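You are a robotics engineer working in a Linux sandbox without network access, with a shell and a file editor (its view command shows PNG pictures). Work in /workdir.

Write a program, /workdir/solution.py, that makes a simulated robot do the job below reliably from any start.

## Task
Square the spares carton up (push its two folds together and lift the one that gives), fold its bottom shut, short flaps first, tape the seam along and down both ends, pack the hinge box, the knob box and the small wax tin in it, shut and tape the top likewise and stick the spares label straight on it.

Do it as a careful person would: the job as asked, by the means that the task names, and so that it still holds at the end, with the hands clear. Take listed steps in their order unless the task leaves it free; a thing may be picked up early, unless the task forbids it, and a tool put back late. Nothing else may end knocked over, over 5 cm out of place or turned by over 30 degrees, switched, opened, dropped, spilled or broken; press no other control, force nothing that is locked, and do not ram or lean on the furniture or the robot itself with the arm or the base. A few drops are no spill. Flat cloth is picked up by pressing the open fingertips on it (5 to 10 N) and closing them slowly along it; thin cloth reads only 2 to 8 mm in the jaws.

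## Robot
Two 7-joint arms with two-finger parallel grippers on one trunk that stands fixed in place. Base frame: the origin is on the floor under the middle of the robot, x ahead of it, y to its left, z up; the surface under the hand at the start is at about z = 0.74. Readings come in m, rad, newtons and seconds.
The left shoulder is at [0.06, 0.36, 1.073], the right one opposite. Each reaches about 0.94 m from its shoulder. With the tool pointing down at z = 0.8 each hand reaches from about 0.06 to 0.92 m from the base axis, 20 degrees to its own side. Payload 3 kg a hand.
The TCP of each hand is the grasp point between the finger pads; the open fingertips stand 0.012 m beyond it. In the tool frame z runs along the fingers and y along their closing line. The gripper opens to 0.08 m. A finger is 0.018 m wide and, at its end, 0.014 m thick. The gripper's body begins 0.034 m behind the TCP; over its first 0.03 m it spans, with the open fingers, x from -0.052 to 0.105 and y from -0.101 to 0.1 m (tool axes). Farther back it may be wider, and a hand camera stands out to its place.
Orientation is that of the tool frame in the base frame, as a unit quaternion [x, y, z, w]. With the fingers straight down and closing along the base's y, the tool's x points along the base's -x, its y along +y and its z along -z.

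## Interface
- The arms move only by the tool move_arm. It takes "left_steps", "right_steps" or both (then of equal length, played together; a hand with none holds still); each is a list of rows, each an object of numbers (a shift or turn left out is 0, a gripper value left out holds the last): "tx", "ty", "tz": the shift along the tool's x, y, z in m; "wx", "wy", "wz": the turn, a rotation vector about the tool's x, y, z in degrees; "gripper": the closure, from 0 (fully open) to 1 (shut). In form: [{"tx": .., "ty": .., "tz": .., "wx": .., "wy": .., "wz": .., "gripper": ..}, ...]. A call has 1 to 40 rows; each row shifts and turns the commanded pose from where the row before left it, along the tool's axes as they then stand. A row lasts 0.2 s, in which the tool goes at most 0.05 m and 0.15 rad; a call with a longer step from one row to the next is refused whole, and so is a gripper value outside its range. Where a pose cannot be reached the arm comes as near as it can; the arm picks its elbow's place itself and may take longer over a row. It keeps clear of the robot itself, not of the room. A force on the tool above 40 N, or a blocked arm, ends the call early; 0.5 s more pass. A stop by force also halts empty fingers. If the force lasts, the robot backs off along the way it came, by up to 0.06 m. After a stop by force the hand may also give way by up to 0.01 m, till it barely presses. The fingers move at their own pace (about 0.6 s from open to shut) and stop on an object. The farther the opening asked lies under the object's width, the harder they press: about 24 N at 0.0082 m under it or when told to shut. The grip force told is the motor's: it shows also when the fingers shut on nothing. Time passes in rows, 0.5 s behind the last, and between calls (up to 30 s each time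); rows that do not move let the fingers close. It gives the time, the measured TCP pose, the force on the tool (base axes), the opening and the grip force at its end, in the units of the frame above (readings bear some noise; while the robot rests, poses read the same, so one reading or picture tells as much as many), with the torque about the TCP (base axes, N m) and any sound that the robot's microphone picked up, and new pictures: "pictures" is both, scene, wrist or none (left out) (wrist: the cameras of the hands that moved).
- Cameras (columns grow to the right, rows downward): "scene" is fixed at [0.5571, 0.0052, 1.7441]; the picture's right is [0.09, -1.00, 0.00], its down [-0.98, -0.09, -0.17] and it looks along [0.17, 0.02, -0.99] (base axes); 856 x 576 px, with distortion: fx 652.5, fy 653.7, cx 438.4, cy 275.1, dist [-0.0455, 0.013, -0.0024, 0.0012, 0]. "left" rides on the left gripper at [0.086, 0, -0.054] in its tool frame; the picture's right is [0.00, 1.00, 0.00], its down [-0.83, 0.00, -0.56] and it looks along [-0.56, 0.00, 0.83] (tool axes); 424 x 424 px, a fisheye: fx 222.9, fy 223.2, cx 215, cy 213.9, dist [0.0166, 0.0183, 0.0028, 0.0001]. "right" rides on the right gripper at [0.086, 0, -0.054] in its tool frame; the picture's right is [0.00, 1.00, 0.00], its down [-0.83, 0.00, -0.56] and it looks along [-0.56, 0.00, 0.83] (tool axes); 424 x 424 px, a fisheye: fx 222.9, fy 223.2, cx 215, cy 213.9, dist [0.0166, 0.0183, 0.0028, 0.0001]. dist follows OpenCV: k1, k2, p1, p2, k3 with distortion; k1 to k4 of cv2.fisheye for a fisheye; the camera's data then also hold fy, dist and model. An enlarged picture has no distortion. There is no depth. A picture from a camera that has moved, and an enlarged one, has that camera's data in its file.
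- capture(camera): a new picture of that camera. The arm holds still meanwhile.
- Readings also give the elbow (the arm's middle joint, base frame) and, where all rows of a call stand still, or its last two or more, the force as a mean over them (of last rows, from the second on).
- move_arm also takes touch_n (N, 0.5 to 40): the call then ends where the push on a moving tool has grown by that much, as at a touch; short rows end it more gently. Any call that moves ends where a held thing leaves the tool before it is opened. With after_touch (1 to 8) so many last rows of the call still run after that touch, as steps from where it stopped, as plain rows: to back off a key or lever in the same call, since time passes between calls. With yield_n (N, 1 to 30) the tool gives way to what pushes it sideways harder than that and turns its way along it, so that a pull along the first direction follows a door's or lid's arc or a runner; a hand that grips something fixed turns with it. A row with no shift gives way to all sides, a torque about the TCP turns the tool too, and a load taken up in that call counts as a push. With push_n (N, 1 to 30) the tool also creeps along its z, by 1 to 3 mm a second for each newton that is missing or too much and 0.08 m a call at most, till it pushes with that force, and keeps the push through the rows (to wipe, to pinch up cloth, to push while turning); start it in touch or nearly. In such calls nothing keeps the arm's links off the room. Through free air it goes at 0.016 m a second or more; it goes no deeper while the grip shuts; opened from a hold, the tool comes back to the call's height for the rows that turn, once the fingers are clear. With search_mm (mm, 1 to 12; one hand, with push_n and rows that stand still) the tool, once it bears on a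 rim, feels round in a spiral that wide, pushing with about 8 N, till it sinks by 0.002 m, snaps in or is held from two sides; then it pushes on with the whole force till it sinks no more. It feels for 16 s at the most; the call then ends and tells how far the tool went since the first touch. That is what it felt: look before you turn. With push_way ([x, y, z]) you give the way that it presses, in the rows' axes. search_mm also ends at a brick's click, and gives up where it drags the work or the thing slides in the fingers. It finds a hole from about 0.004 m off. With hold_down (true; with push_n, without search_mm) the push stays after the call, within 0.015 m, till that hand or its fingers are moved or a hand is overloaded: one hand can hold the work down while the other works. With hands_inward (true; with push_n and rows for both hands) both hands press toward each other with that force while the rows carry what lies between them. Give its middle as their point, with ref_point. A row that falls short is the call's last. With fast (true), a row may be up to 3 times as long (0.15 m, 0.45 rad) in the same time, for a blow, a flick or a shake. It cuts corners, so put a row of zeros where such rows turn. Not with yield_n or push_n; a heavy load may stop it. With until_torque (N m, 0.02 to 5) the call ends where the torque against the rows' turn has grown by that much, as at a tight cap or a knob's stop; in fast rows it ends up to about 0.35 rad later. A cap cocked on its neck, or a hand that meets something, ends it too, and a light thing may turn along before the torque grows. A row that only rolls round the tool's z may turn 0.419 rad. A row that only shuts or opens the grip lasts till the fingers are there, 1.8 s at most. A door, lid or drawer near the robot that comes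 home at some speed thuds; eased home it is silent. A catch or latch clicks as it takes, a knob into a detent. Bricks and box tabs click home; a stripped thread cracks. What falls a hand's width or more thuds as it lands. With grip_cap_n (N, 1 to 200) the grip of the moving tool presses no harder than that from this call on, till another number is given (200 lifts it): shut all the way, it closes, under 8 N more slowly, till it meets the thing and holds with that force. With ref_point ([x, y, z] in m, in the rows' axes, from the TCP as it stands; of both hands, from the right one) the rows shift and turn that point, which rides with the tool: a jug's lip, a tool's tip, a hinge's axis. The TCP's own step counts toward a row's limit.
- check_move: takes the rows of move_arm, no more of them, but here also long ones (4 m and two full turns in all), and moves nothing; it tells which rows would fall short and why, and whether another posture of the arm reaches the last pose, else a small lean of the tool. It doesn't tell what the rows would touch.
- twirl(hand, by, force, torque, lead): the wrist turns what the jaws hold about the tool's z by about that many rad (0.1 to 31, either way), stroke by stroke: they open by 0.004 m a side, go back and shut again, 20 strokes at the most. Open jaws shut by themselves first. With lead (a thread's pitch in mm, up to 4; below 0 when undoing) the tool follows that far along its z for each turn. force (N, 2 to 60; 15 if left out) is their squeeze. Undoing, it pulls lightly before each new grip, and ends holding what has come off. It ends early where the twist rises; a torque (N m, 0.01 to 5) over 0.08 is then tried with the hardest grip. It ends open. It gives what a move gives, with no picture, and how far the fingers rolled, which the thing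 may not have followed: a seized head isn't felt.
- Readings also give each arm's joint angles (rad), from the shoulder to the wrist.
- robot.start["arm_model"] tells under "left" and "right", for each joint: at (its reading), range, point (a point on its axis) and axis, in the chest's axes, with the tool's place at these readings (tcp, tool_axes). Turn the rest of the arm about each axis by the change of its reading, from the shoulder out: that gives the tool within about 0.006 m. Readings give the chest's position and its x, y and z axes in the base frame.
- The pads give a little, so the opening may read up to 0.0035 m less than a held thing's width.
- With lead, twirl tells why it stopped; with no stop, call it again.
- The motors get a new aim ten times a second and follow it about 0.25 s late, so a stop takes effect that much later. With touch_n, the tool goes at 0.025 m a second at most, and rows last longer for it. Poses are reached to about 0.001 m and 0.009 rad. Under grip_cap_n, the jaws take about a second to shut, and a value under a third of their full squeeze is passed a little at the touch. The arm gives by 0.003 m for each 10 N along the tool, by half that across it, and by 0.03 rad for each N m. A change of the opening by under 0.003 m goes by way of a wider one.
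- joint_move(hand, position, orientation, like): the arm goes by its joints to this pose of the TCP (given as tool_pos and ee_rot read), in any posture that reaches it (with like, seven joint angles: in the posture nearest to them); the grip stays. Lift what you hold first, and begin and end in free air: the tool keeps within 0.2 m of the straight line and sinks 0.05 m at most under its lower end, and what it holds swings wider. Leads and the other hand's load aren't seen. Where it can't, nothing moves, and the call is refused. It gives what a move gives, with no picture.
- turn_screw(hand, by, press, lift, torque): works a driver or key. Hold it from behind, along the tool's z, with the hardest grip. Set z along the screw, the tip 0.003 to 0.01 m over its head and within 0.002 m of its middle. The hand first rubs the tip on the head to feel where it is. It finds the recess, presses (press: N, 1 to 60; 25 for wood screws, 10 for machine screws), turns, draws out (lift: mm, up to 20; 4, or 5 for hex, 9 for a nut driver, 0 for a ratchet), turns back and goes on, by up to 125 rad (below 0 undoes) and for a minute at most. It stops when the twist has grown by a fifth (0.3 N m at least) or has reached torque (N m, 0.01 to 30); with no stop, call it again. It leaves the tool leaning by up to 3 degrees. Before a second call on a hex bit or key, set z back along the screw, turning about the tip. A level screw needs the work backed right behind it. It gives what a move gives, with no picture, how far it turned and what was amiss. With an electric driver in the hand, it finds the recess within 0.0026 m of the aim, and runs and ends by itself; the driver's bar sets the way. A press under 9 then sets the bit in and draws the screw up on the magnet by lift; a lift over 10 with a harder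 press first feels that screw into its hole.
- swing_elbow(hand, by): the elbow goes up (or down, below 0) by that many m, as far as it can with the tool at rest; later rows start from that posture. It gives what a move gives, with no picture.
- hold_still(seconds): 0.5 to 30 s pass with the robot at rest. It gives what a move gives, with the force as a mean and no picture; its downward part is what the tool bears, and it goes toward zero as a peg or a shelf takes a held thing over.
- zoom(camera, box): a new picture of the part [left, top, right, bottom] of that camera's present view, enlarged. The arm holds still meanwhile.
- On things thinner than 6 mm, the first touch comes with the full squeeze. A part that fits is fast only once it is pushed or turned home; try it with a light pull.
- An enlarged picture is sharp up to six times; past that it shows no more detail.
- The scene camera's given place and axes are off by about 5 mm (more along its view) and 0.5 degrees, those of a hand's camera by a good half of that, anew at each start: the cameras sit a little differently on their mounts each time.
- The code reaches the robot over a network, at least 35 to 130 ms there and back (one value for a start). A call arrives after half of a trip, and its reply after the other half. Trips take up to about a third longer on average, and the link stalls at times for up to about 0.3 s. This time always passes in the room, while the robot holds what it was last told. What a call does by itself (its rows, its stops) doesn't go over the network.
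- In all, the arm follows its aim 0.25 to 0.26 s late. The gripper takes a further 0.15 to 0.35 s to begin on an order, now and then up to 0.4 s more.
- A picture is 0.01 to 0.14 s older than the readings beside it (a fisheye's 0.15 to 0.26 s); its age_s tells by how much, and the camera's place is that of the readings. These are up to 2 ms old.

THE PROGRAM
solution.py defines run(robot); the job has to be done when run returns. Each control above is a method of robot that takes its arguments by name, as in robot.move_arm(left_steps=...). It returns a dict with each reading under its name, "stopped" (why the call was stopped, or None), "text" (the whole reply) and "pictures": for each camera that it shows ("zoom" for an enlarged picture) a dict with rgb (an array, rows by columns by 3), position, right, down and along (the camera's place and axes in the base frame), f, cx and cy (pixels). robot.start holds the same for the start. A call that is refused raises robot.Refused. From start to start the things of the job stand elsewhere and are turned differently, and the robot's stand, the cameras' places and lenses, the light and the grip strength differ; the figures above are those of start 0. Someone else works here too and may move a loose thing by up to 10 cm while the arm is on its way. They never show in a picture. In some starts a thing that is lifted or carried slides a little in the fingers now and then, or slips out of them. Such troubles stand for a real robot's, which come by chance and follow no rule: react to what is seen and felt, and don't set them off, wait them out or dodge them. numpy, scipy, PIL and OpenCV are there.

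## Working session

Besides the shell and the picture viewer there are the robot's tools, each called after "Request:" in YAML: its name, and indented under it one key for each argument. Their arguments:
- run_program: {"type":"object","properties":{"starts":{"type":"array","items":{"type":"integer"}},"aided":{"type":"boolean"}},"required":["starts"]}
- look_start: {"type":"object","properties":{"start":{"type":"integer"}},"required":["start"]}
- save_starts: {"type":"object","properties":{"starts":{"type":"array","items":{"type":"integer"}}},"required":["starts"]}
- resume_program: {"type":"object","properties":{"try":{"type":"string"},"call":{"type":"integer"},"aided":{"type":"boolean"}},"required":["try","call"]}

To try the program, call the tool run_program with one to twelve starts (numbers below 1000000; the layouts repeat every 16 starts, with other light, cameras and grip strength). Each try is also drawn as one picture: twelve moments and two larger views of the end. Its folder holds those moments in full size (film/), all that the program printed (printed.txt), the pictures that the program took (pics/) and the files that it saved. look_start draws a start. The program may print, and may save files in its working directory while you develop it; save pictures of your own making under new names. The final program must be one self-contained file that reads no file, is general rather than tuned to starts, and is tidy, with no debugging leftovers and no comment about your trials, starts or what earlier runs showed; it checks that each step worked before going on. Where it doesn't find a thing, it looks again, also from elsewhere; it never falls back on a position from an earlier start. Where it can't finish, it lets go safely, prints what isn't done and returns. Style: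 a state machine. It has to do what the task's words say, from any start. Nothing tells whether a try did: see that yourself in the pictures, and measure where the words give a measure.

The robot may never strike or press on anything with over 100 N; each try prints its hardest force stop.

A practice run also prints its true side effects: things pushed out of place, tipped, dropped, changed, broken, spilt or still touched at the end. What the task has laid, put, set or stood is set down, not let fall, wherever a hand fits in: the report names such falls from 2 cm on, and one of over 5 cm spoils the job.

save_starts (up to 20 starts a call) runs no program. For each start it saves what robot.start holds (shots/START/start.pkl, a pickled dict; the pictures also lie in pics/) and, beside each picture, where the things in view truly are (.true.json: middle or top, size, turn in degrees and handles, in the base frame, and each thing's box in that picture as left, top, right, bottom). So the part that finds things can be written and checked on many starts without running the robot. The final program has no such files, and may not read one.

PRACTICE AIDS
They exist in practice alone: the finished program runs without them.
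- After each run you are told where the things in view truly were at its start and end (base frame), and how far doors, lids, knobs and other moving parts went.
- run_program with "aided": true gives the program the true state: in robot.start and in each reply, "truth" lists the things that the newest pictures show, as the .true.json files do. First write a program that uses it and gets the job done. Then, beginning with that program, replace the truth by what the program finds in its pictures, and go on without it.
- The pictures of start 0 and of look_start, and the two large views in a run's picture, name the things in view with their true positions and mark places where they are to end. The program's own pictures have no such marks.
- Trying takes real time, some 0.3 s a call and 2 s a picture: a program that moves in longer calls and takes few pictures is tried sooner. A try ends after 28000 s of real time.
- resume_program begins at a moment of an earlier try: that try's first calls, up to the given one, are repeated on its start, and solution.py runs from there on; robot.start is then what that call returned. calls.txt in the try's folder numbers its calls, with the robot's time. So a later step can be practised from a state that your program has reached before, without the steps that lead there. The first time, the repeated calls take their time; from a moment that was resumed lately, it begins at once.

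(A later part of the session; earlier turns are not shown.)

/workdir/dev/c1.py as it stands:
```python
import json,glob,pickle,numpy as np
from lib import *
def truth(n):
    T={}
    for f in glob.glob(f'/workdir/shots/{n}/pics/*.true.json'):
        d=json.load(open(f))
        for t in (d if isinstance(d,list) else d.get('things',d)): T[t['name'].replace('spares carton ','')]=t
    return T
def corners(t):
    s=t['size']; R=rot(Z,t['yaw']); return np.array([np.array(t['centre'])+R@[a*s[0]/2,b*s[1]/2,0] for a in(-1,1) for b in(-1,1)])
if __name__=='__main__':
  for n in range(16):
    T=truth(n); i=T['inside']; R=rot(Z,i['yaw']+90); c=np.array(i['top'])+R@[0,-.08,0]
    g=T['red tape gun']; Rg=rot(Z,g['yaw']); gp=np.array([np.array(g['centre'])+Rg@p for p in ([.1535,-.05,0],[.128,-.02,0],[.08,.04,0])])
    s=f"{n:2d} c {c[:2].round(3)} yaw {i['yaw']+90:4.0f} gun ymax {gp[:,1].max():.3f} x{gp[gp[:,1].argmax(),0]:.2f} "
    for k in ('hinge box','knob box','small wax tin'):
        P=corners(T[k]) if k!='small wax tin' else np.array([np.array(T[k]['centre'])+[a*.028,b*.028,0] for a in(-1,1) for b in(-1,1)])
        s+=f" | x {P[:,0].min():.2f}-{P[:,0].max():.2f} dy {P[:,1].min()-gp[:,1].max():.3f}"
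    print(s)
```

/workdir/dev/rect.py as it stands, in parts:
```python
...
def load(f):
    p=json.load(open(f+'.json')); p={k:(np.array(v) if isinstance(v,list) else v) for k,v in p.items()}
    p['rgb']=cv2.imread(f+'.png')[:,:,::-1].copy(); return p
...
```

```bash
cd /workdir/dev; cat st7.py e14.py
```

```text
def tape(b,top=HL+.0035,a0=92,a1=22):
    K=tube(b); b.verbose=False
    G=lambda x,z,a: K@gunpose([x,0,top+z],a)@HG
    Ls=lambda z: K@tip([.0,.06,top+z],rot(X,-42)@down(-90),[.009,0,.012])
    b.go(right=[G(.145,.04,a0),G(.138,-.055,a0)],step=.02); b.verbose=True
    r=b.go(right=G(.120,-.055,a0),step=.004,tag='touch')
    if 'rip' not in str(r.get('heard')): print('NO RIP'); return
    b.go(right=[G(.120,-.003,a0)]+[G(.1115+.008*np.cos(np.radians(a)),-.001+.008*np.sin(np.radians(a)),a0) for a in (30,60,90)]+[G(.1,.007,a0)],step=.006,tag='over')
    b.go(right=G(.06,.007,85),step=.008,tag='top'); b.verbose=False
    b.go(left=[shift(b.cmd['left'],[-.01,0,.05]),shift(Ls(.05),[-.04,.03,0]),Ls(.02)]); press(b,'left',Ls(-.006),16); K=tube(b); b.verbose=2
    b.go(right=[G(-.02,.005,55),G(-.1,.001,a1)],step=.015,tag='end')
    for x,z in ((-.112,.001),(-.122,-.002),(-.127,-.009),(-.124,-.018),(-.119,-.022)): b.go(right=G(x,z,a1),step=.004,tag=f'edge{x,z}')
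    b.go(right=G(-.119,-.055,a1),step=.006,tag='down')
    for a in (40,50,56,62,70):
        r=b.go(right=G(-.120-.00045*max(0,a-50),-.055,a),step=.008,tag=f'cut{a}')
        if 'snap' in str(r.get('heard')): break
    b.verbose=False
    b.go(right=G(-.16,-.055,a),step=.008,tag='away')
    b.go(right=[G(-.17,.06,55),K@gunpose([-.1,-.15,top+.08],45)@HG],left=shift(b.cmd['left'],[0,.04,.1]))
def put_gun(b):
    G0=pose([.635,-.466,.769],rot(Z,82)); T=G0@HG
    b.go(right=[pose([.55,-.4,1.03],down(0)),shift(T,[0,0,.2]),shift(T,[0,0,.02])],step=.03,ang=.1); b.verbose=True
    b.go(right=shift(T,[0,0,-.004]),touch_n=4,tag='set'); b.grip('right',.4); b.load['right']=0; b.verbose=False
    b.go(right=shift(T,[0,0,.2]))
def inspect(b):
    K=tube(b); b.verbose=False
    b.go(left=[pose([.65,.2,1.05],down(-90)),pose(app(K,[-.16,0,HL+.04]),down(0))]); b.cap('left')
    b.go(left=pose([.6,.2,1.08],down(-90)))
def sq(K,s,z,rho,tau,half=.0835,x=0):
    R=rot(Y,rho)@rot(X,s*tau)@axes(-s*Y,x=Z)
    return K@tip([x,s*half,z],R,[0,0,.012])
def flip(b):
    K=tube(b); b.verbose=False; h=.075
    def both(z,rho,tau,gap,K=K): return {k:sq(K,s,z+(.009*(1-np.cos(np.radians(tau)))),rho,tau,.0835+gap+.009*abs(np.sin(np.radians(tau)))) for k,s in (('left',1),('right',-1))}
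    def seq(W,**kw): return b.go(left=[w['left'] for w in W],right=[w['right'] for w in W],**kw)
    z0=HL+.0035-h
    b.go(left=K@pose([0,.17,.3],down(-90)),right=K@pose([0,-.17,.3],down(90)),grip=0)
    seq([both(.22,-180,-38,.04),both(z0,-180,-38,.02)]); b.verbose=True
    seq([both(z0,-180,-38,-.005)],step=.005,tag='squeeze'); b.cap('scene')
    seq([both(z0+.03,-180,-38,-.005)],step=.01,tag='lift')
    seq([both(.2,-180,0,-.0035)],step=.02,ang=.08,tag='level')
    for r in (-90,0): seq([both(.2,r-45,0,-.0035),both(.2,r,0,-.0035)],ang=.12,tag=f'roll{r}'); 
    seq([both(h+.03,0,24,-.004)],step=.02,ang=.08,tag='tilt'); tube(b)
    seq([both(h-.003,0,24,-.004)],touch_n=3,tag='set')
    z=b.meas('left')[2,3]; print(z)
    b.go(left=shift(b.meas('left'),[0,.03,.005]),right=shift(b.meas('right'),[0,-.03,.005]),step=.008); b.verbose=False
    b.go(left=[shift(b.cmd['left'],[0,.02,.1]),K@pose([0,.2,.3],down(90))],right=[shift(b.cmd['right'],[0,-.02,.1]),K@pose([0,-.2,.3],down(-90))]); tube(b)
    for k in ('back top flap','left top flap','inside'): print(b.truth[k])
HL2=.1055; HS2=.102
def spread(b,hz):
    K=tube(b); up=[0,0,.06]; b.verbose=False
    fl=lambda *a: flap(K,*a,hz=hz)
    L=fl(1,0,.066,12,-1,.008); R=fl(-1,0,.045,8,-1,.012)
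    b.go(left=K@pose([0,.2,.3],down(0)),right=K@pose([0,-.2,.3],down(0)))
    b.go(left=[shift(L,up),L],right=[shift(R,up),R],grip=.5,tag='in')
    b.go(left=[fl(1,p,.066,12,-1) for p in (0,-15,-30,-45,-65)],right=[fl(-1,p,.045,8,-1) for p in (2,-5,-6,-6,-5)],step=.012,tag='60')
    b.go(left=fl(1,-65,.066,12,-1,.04),right=fl(-1,0,.045,8,-1,.008),step=.012,tag='off')
    b.go(right=[K@pose([0,-.068,hz+.105],rot(X,10)@down(90)),K@pose([0,-.25,.3],down(45))],left=shift(b.cmd['left'],[0,.1,.1]))
def pack(b):
    for name,rho in (('hinge box',25),('knob box',-25),('small wax tin',0)):
        K=tube(b); t=b.truth[name]; c=np.array(t['centre']); sz=t['size']; b.verbose=False
        yaw=(t['yaw']+150)%180-150 if rho else -60
        P=pose([c[0],c[1],TZ+sz[2]+.001],down(yaw))
        b.go(left=[shift(P,[0,0,.22]),shift(P,[0,0,.04])],grip=0); b.go(left=P,step=.012); b.grip('left',1)
        b.go(left=shift(P,[0,0,.22]),step=.03); b.still('left'); b.load['left']=-b.force('left')[2]
        R=rot(Y,-rho)@down(-90)
        D=lambda z: K@pose(np.array([.068*np.sin(np.radians(rho)),-.022,z+.012]),R)
        b.go(left=[D(.25),D(.19)],step=.03); b.verbose=True
        b.go(left=D(.007+sz[2]-.011+.025*abs(np.sin(np.radians(rho)))),touch_n=3,tag='lower'); b.cap('left'); tube(b); print(b.truth[name])
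        b.grip('left',1-(sz[1]+.014)/.08); b.load['left']=0; b.verbose=False
        b.go(left=D(.21),step=.02); b.go(left=shift(D(.25),[0,.2,0])); tube(b); print(b.truth[name])
def run(robot):
    b=Bot(robot); t=b.truth['spares label']; F=pose(t['centre'],rot(Z,t['yaw'])); p=45 if t['yaw']>-70 else 66
    def H(y,z,p=p): a=np.radians(p); return F@pose([0,y,z],axes([0,np.cos(a),-np.sin(a)],x=-X))
    def st(tag): b.cap('right'); print(tag,b.truth['spares label'])
    z=.003 if p==45 else .006
    b.go(right=[pose([.6,-.3,1.05],down(-90)),H(-.1,.12)],grip=.6); st('pre')
    b.go(right=[H(-.07,.04),H(-.07,z)],step=.015); b.go(right=H(-.046,z),step=.006,tag='in'); st('in')
    b.grip('right',1); st('shut'); print(b.last['text'][-300:])
    b.go(right=H(-.05,.025),step=.005,tag='up'); st('up')
    b.go(right=H(-.07,.06),step=.008,tag='up2'); st('up2')
    b.go(right=H(-.1,.15),step=.012,tag='up3'); st('up3'); b.peek('scene',b.meas('right')[:3,3],.15)
    b.go(right=H(-.1,.17,20),step=.012,tag='flat'); st('flat'); print(b.last['text'][-300:])
```

```bash
cd /workdir/dev; cat kin.py lay.py mt.py chk.py; cat rect.py; ls ../shots; ls ../runs
```

```text
import pickle,numpy as np
from lib import *
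_st=pickle.load(open('/workdir/shots/0/start.pkl','rb'))
def K(a): return np.array([[0,-a[2],a[1]],[a[2],0,-a[0]],[-a[1],a[0],0]])
class Kin:
    def __init__(s,h,st=_st):
        m=st['arm_model'][h]; s.at=np.array(m['at']); s.lo,s.hi=np.array(m['range']).T
        s.P=np.array(m['point'])+st['chest position']; s.A=np.array([unit(a) for a in m['axis']])
        s.T=pose(np.array(m['tcp'])+st['chest position'],Rot.from_matrix(np.array(m['tool_axes']).T).as_matrix())
        s.K=[K(a) for a in s.A]; s.K2=[k@k for k in s.K]
    def fk(s,q):
        R=np.eye(3); t=np.zeros(3); P=[];A=[]
        for i in range(7):
            P.append(R@s.P[i]+t); A.append(R@s.A[i]); d=q[i]-s.at[i]
            Ri=np.eye(3)+np.sin(d)*s.K[i]+(1-np.cos(d))*s.K2[i]
            t=t+R@(s.P[i]-Ri@s.P[i]); R=R@Ri
        return pose(t,R)@s.T,np.array(P),np.array(A)
    def ik(s,T,q,it=60,null=.25):
        q=np.array(q,float); mid=(s.lo+s.hi)/2; half=(s.hi-s.lo)/2
        for i in range(it):
            F,P,A=s.fk(q); e=np.r_[T[:3,3]-F[:3,3],.3*rv(T[:3,:3]@F[:3,:3].T)]
            J=np.vstack([np.cross(A,F[:3,3]-P).T,.3*A.T]); Ji=J.T@inv(J@J.T+1e-4*np.eye(6))
            g=-((q-mid)/half)**5*null*(i<it-6)
            dq=Ji@e+(np.eye(7)-Ji@J)@g; dq*=min(1,.3/(np.abs(dq).max()+1e-9)); q=np.clip(q+dq,s.lo,s.hi)
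        return q,np.linalg.norm(e)
    def margin(s,q): return np.minimum(q-s.lo,s.hi-q)
    def path(s,Ts,q=None,show=True,names=None):
        q=s.at if q is None else q; prev=s.fk(q)[0]; worst=9; err=0
        for k,T in enumerate(Ts):
            n=int(nsteps(prev,T,.05,.2))+1; em=0
            for j in range(n): q,e=s.ik(blend(prev,T,(j+1)/n),q,14); em=max(em,e)
            q,e=s.ik(T,q,25); prev=T; m=s.margin(q); worst=min(worst,m.min()); err=max(err,e)
            if show: print(names[k] if names else k,T[:3,3].round(2),'q',q.round(2),'m%.2f j%d e%.3f/%.3f'%(m.min(),m.argmin()+1,e,em),'elbow',s.fk(q)[1][3].round(2))
        return q,worst,err
from c1 import *
import json
def truth(n):
    T={}
    for f in glob.glob(f'/workdir/shots/{n}/pics/*.true.json'):
        for t in json.load(open(f))['things']: T[t['name'].replace('spares carton ','')]=t
    return T
def layout(n):
    T=truth(n); i=T['inside']; R=rot(Z,i['yaw']+90); c=np.array(i['top'])+R@[0.045,-.08,0]; c[2]=TZ
    L={'carton':pose(c,R)}
    for k,nm in (('hinge','hinge box'),('knob','knob box'),('tin','small wax tin'),('gun','red tape gun'),('label','spares label')):
        if nm in T: L[k]=pose(T[nm]['centre'],rot(Z,T[nm]['yaw']))
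    return L
def box(a,b,c=(0,0)): return np.array([[c[0]+x*a/2,c[1]+y*b/2,0] for x,y in ((-1,-1),(1,-1),(1,1),(-1,1))])
if __name__=='__main__':
  ims=[]
  for n in range(16):
    L=layout(n); im=np.full((190,400,3),255,np.uint8); px=lambda P: np.int32(np.c_[(.6-P[:,1])*300,(1.05-P[:,0])*300])
    def poly(T,P,c): cv2.polylines(im,[px(app(T,P))],True,c,1,cv2.LINE_AA)
    for y in np.arange(-.7,.61,.1): cv2.polylines(im,[px(np.array([[.5,y],[1.05,y]]))],False,(235,235,235) if abs(y)>.01 else (150,150,150))
    for x in np.arange(.5,1.05,.1): cv2.polylines(im,[px(np.array([[x,-.7],[x,.6]]))],False,(235,235,235))
    circ=lambda r,c=(0,0): np.array([[c[0]+r*np.cos(a),c[1]+r*np.sin(a),0] for a in np.linspace(0,6.28,20)])
    poly(L['carton'],box(.262,.38),(0,100,200))
    for k,P,c in (('hinge',box(.1,.048),(0,150,0)),('knob',box(.085,.052),(255,0,0)),('tin',circ(.028),(0,180,220)),('label',box(.12,.118,(0,.026)),(0,0,0)),('gun',circ(.054,(.037,.008)),(0,0,255)),('gun',circ(.0125,(.141,-.05)),(0,0,255)),('gun',box(.13,.022,(-.087,-.017)),(0,0,255))):
        if k in L: poly(L[k],P,c)
    cv2.putText(im,str(n),(3,15),0,.5,(0,0,0)); ims.append(im)
    print(n,' '.join(f"{k}({T[0,3]:.2f},{T[1,3]:.2f},{np.degrees(np.arctan2(T[1,0],T[0,0])):.0f})" for k,T in L.items()))
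  cv2.imwrite('/workdir/pics/m.png',np.vstack([np.hstack(ims[i:i+4]) for i in range(0,16,4)]))
import sys,glob,os
from PIL import Image,ImageDraw
# mt.py cols width globs...
cols,w=int(sys.argv[1]),int(sys.argv[2]); fs=[f for g in sys.argv[3:] for f in sorted(glob.glob('/workdir/'+g)) if not os.path.basename(f).startswith('000') or '000' in g]
ims=[Image.open(f).convert('RGB') for f in fs]
ims=[i.resize((w,int(i.height*w/i.width)),Image.LANCZOS) for i in ims]
rows=[ims[i:i+cols] for i in range(0,len(ims),cols)]
W=Image.new('RGB',(w*min(cols,len(ims)),sum(max(i.height for i in r) for r in rows))); y=k=0
for r in rows:
    for j,i in enumerate(r):
        ImageDraw.Draw(i).text((3,3),fs[k].split('/')[3][-8:]+' '+os.path.basename(fs[k])[:-4],fill=(255,255,0)); k+=1; W.paste(i,(j*w,y))
    y+=max(i.height for i in r)
W.save('/workdir/pics/m.png'); print(len(fs),W.size)
import ast,builtins,sys
src=open('/workdir/solution.py').read(); t=ast.parse(src)
d=set(dir(builtins))
for n in ast.walk(t):
    if isinstance(n,ast.Name) and not isinstance(n.ctx,ast.Load): d.add(n.id)
    elif isinstance(n,(ast.FunctionDef,ast.ClassDef)): d.add(n.name)
    elif isinstance(n,ast.arg): d.add(n.arg)
    elif isinstance(n,ast.alias): d.add((n.asname or n.name).split('.')[0])
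    elif isinstance(n,ast.ExceptHandler) and n.name: d.add(n.name)
bad={(n.id,n.lineno) for n in ast.walk(t) if isinstance(n,ast.Name) and n.id not in d}
if bad: print('UNDEFINED',bad)
import json,numpy as np,cv2
from lib import *
def load(f):
    p=json.load(open(f+'.json')); p={k:(np.array(v) if isinstance(v,list) else v) for k,v in p.items()}
    p['rgb']=cv2.imread(f+'.png')[:,:,::-1].copy(); return p
def rect(p,o,u,v,ur,vr,res,grid=0.01):
    a=np.arange(ur[0],ur[1],res); c=np.arange(vr[1],vr[0],-res)
    A,C=np.meshgrid(a,c); P=np.array(o)+A[...,None]*np.array(u)+C[...,None]*np.array(v)
    uv=project(p,P).astype(np.float32)
    im=cv2.remap(p['rgb'],uv[...,0],uv[...,1],cv2.INTER_CUBIC)
    if grid:
        ov=im.copy()
        for k in range(int(np.ceil(ur[0]/grid)),int(np.floor(ur[1]/grid))+1):
            x=int(round((k*grid-ur[0])/res)); cv2.line(ov,(x,0),(x,im.shape[0]),(0,255,0) if k%5 else (255,255,0),1)
            if k%2==0: cv2.putText(im,str(int(round(k*grid*1000))),(x+1,10),0,.35,(255,0,255)); cv2.putText(ov,str(int(round(k*grid*1000))),(x+1,10),0,.35,(255,0,255))
        for k in range(int(np.ceil(vr[0]/grid)),int(np.floor(vr[1]/grid))+1):
            y=int(round((vr[1]-k*grid)/res)); cv2.line(ov,(0,y),(im.shape[1],y),(0,255,0) if k%5 else (255,255,0),1)
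            if k%2==0: cv2.putText(im,str(int(round(k*grid*1000))),(0,y-1),0,.35,(255,0,255)); cv2.putText(ov,str(int(round(k*grid*1000))),(0,y-1),0,.35,(255,0,255))
        im=cv2.addWeighted(im,.7,ov,.3,0)
    return im
def save(im,f='/workdir/pics/m.png'): cv2.imwrite(f,im[:,:,::-1])
def ray(p,uv):
    uv=np.array(uv,float); d=p['along']+(uv[0]-p['cx'])/p['f']*p['right']+(uv[1]-p['cy'])/p['f']*p['down']; return d
def onz(p,uv,z):
    d=ray(p,uv); return p['position']+d*(z-p['position'][2])/d[2]
0
1
10
11
12
13
14
15
2
3
4
5
6
7
8
9
002_start6
003_start3
004_start12
005_start12
006_start12
007_start3
008_start3
009_start3
010_start12
011_start12
012_start12
012_start3
013_start12
013_start3
014_start3
015_start3
016_start3
017_start3
018_start3
019_start3
020_start3
021_start3
022_start3
023_start3
024_start3
025_start3
026_start3
027_start3
027_start7
```

```bash
cd /workdir; python3 - <<'E'
import pickle,json,glob
s=pickle.load(open('shots/3/start.pkl','rb'))
print(s.keys())
for k,p in s['pictures'].items(): print(k,{a:b for a,b in p.items() if a!='rgb'})
print(glob.glob('shots/3/*')+glob.glob('shots/3/pics/*'))
for t in json.load(open(glob.glob('shots/3/pics/*scene.true.json')[0])) if isinstance(json.load(open(glob.glob('shots/3/pics/*scene.true.json')[0])),list) else json.load(open(glob.glob('shots/3/pics/*scene.true.json')[0])).items(): print(t)
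E
```

```text
dict_keys(['stopped', 'text', 'time', 'left_tool_pos', 'left_ee_rot', 'left_ft_force', 'left_moment', 'left_grip_width', 'left_grip_force', 'left_joint angles', 'left_elbow', 'right_tool_pos', 'right_ee_rot', 'right_ft_force', 'right_moment', 'right_grip_width', 'right_grip_force', 'right_joint angles', 'right_elbow', 'chest position', 'chest axes', 'pictures', 'arm_model'])
scene {'position': array([ 0.4896, -0.0253,  1.7524]), 'right': array([-0.1086, -0.9941,  0.    ]), 'down': array([-0.9681,  0.1058, -0.2273]), 'along': array([ 0.226 , -0.0247, -0.9738]), 'f': 626.7, 'cx': 438.4, 'cy': 275.1, 'fy': 627.8, 'dist': array([-0.0455,  0.013 , -0.0024,  0.0012,  0.    ]), 'model': 'radial', 'age_s': 0.094}
right {'position': array([ 0.4886, -0.2669,  1.1384]), 'right': array([-1.e-04,  1.e+00, -3.e-04]), 'down': array([8.279e-01, 1.000e-04, 5.609e-01]), 'along': array([ 5.609e-01, -3.000e-04, -8.279e-01]), 'f': 222.9, 'cx': 215.0, 'cy': 213.9, 'fy': 223.2, 'dist': array([0.0166, 0.0183, 0.0028, 0.0001]), 'model': 'fisheye', 'age_s': 0.174}
left {'position': array([0.4062, 0.1977, 1.1022]), 'right': array([ 9.e-04,  1.e+00, -1.e-04]), 'down': array([ 8.281e-01, -8.000e-04,  5.605e-01]), 'along': array([ 5.605e-01, -6.000e-04, -8.281e-01]), 'f': 222.9, 'cx': 215.0, 'cy': 213.9, 'fy': 223.2, 'dist': array([0.0166, 0.0183, 0.0028, 0.0001]), 'model': 'fisheye', 'age_s': 0.17}
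['shots/3/start.pkl', 'shots/3/pics', 'shots/3/pics/000_scene.png', 'shots/3/pics/000_left.json', 'shots/3/pics/000_left.png', 'shots/3/pics/000_scene.json', 'shots/3/pics/000_scene.true.json', 'shots/3/pics/000_right.true.json', 'shots/3/pics/000_right.png', 'shots/3/pics/000_left.true.json', 'shots/3/pics/000_right.json']
('time_s', 0.0)
('things', [{'name': 'hinge box', 'centre': [0.779, 0.282, 0.755], 'size': [0.1, 0.048, 0.03], 'yaw': 172.0, 'tilt': 0, 'foot_top_z': [0.74, 0.77], 'box': [217, 225, 256, 288]}, {'name': 'spares carton inside', 'top': [0.655, 0.0, 0.823], 'size': [0.208, 0.148], 'yaw': -90.0}, {'name': 'knob box', 'centre': [0.597, 0.29, 0.758], 'size': [0.085, 0.052, 0.036], 'yaw': -70.0, 'tilt': 0, 'foot_top_z': [0.74, 0.776], 'box': [203, 339, 269, 385]}, {'name': 'small wax tin', 'centre': [0.757, 0.182, 0.757], 'size': [0.056, 0.056, 0.034], 'yaw': 26.0, 'tilt': 0, 'foot_top_z': [0.74, 0.774], 'box': [278, 244, 315, 280]}, {'name': 'spares label', 'centre': [0.815, -0.4, 0.815], 'size': [0.076, 0.114, 0.0], 'yaw': -90.0, 'tilt': 0, 'foot_top_z': [0.814, 0.816], 'box': [617, 144, 676, 216]}, {'name': 'spares carton back bottom flap', 'centre': [0.609, -0.16, 0.751], 'handles': [[0.576, -0.196, 0.751]], 'moves': 'turns', 'axis': [0.0, -1.0, 0.0], 'pivot': [0.649, -0.16, 0.751], 'now': 0.0, 'shut_open': [90.0, 0.0], 'box': [445, 298, 582, 361]}, {'name': 'spares carton left bottom flap', 'centre': [0.613, 0.03, 0.748], 'handles': [[0.58, 0.004, 0.749]], 'moves': 'turns', 'axis': [0.0, -1.0, 0.03], 'pivot': [0.653, 0.03, 0.748], 'now': 0.0, 'shut_open': [90.0, 0.0], 'box': [348, 309, 446, 370]}, {'name': 'red tape gun', 'centre': [0.635, -0.466, 0.769], 'size': [0.307, 0.125, 0.058], 'yaw': 82.0, 'tilt': 0, 'foot_top_z': [0.74, 0.798], 'handles': [[0.639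, -0.561, 0.769]], 'box': [599, 246, 667, 329]}, {'name': 'spares carton back wall', 'centre': [0.7, -0.16, 0.751], 'moves': 'turns', 'axis': [-1.0, 0.0, 0.0], 'pivot': [0.7, -0.27, 0.749], 'now': 178.0, 'shut_open': [90.0, 0.0], 'box': [435, 237, 575, 312]}, {'name': 'spares carton front bottom flap', 'centre': [0.609, 0.0, 0.742], 'handles': [[0.576, 0.036, 0.742]], 'moves': 'turns', 'axis': [0.0, 1.0, 0.0], 'pivot': [0.649, 0.0, 0.742], 'now': 0.0, 'shut_open': [90.0, 0.0], 'box': [352, 312, 479, 372]}, {'name': 'spares carton left wall', 'centre': [0.7, 0.03, 0.748], 'moves': 'turns', 'axis': [-1.0, 0.0, 0.0], 'pivot': [0.7, -0.05, 0.749], 'now': 2.0, 'shut_open': [90.0, 0.0], 'box': [341, 253, 442, 322]}, {'name': 'spares carton back top flap', 'centre': [0.791, -0.16, 0.751], 'handles': [[0.824, -0.16, 0.751]], 'moves': 'turns', 'axis': [0.0, 1.0, 0.0], 'pivot': [0.751, -0.16, 0.751], 'now': 0.0, 'shut_open': [90.0, 0.0], 'box': [432, 192, 564, 251]}, {'name': 'label feeder', 'centre': [0.841, -0.4, 0.777], 'size': [0.12, 0.118, 0.075], 'yaw': -90.0, 'tilt': 0, 'foot_top_z': [0.74, 0.815], 'box': [591, 128, 685, 212]}])
```

```bash
cd /workdir; python3 dev/mt.py 2 700 'shots/3/pics/000_scene.png' 'shots/6/pics/000_scene.png' 'shots/13/pics/000_scene.png' 'shots/0/pics/000_scene.png'; cd dev; python3 lay.py >/tmp/l.txt; cat /tmp/l.txt; cd ..; cp pics/m.png pics/lay.png;  python3 dev/mt.py 2 700 'shots/3/pics/000_scene.png' 'shots/6/pics/000_scene.png' 'shots/13/pics/000_scene.png' 'shots/0/pics/000_scene.png'
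```

```text
4 (1400, 942)
0 carton(0.70,0.06,-17) hinge(0.61,0.34,121) knob(0.75,0.34,162) tin(0.84,-0.10,72) gun(0.64,-0.33,92) label(0.83,-0.29,-80)
1 carton(0.72,-0.19,17) hinge(0.74,0.16,119) knob(0.57,0.07,6) tin(0.90,0.13,-172) gun(0.67,-0.54,65) label(0.89,-0.47,-94)
2 carton(0.65,0.17,11) hinge(0.82,0.53,165) knob(0.64,0.47,95) tin(0.91,0.14,179) gun(0.65,-0.32,94) label(0.79,-0.24,-95)
3 carton(0.70,-0.08,0) hinge(0.78,0.28,172) knob(0.60,0.29,-70) tin(0.76,0.18,26) gun(0.64,-0.47,82) label(0.81,-0.40,-90)
4 carton(0.71,0.04,-12) hinge(0.77,0.31,36) knob(0.66,0.30,88) tin(0.92,0.23,129) gun(0.70,-0.39,80) label(0.84,-0.28,-99)
5 carton(0.70,0.02,7) hinge(0.90,0.14,-113) knob(0.70,0.31,179) tin(0.91,0.37,154) gun(0.65,-0.37,78) label(0.84,-0.26,-113)
6 carton(0.71,-0.03,-13) hinge(0.75,0.36,94) knob(0.74,0.23,-12) tin(0.90,0.22,48) gun(0.75,-0.38,82) label(0.91,-0.34,-75)
7 carton(0.68,0.01,6) hinge(0.60,0.42,-70) knob(0.70,0.31,-149) tin(0.78,0.44,-105) gun(0.61,-0.34,82) label(0.82,-0.28,-61)
8 carton(0.73,-0.15,-4) hinge(0.78,0.14,109) knob(0.68,0.13,74) tin(0.58,0.28,45) gun(0.71,-0.57,98) label(0.87,-0.39,-94)
9 carton(0.70,0.02,0) hinge(0.90,0.25,-41) knob(0.55,0.27,-90) tin(0.91,0.09,51) gun(0.64,-0.37,82) label(0.81,-0.30,-90)
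10 carton(0.74,-0.12,-6) hinge(0.82,0.31,-148) knob(0.65,0.22,-137) tin(0.76,0.20,-66) gun(0.62,-0.50,79) label(0.79,-0.42,-72)
11 carton(0.70,-0.08,0) hinge(0.71,0.26,89) knob(0.58,0.21,-70) tin(0.83,0.22,-30) gun(0.64,-0.47,82) label(0.81,-0.40,-90)
12 carton(0.70,0.02,0) hinge(0.69,0.39,103) knob(0.89,0.25,-3) tin(0.85,0.38,-157) gun(0.64,-0.37,82) label(0.81,-0.30,-90)
13 carton(0.73,-0.06,10) hinge(0.91,0.26,88) knob(0.68,0.21,35) tin(0.60,0.35,-154) gun(0.66,-0.48,89) label(0.81,-0.40,-99)
14 carton(0.68,0.05,-11) hinge(0.67,0.38,75) knob(0.58,0.36,-91) tin(0.81,0.39,65) gun(0.71,-0.32,79) label(0.89,-0.26,-121)
15 carton(0.66,-0.15,-18) hinge(0.73,0.25,7) knob(0.79,0.15,-137) tin(0.87,0.04,0) gun(0.73,-0.52,100) label(0.88,-0.36,-91)
4 (1400, 942)
```

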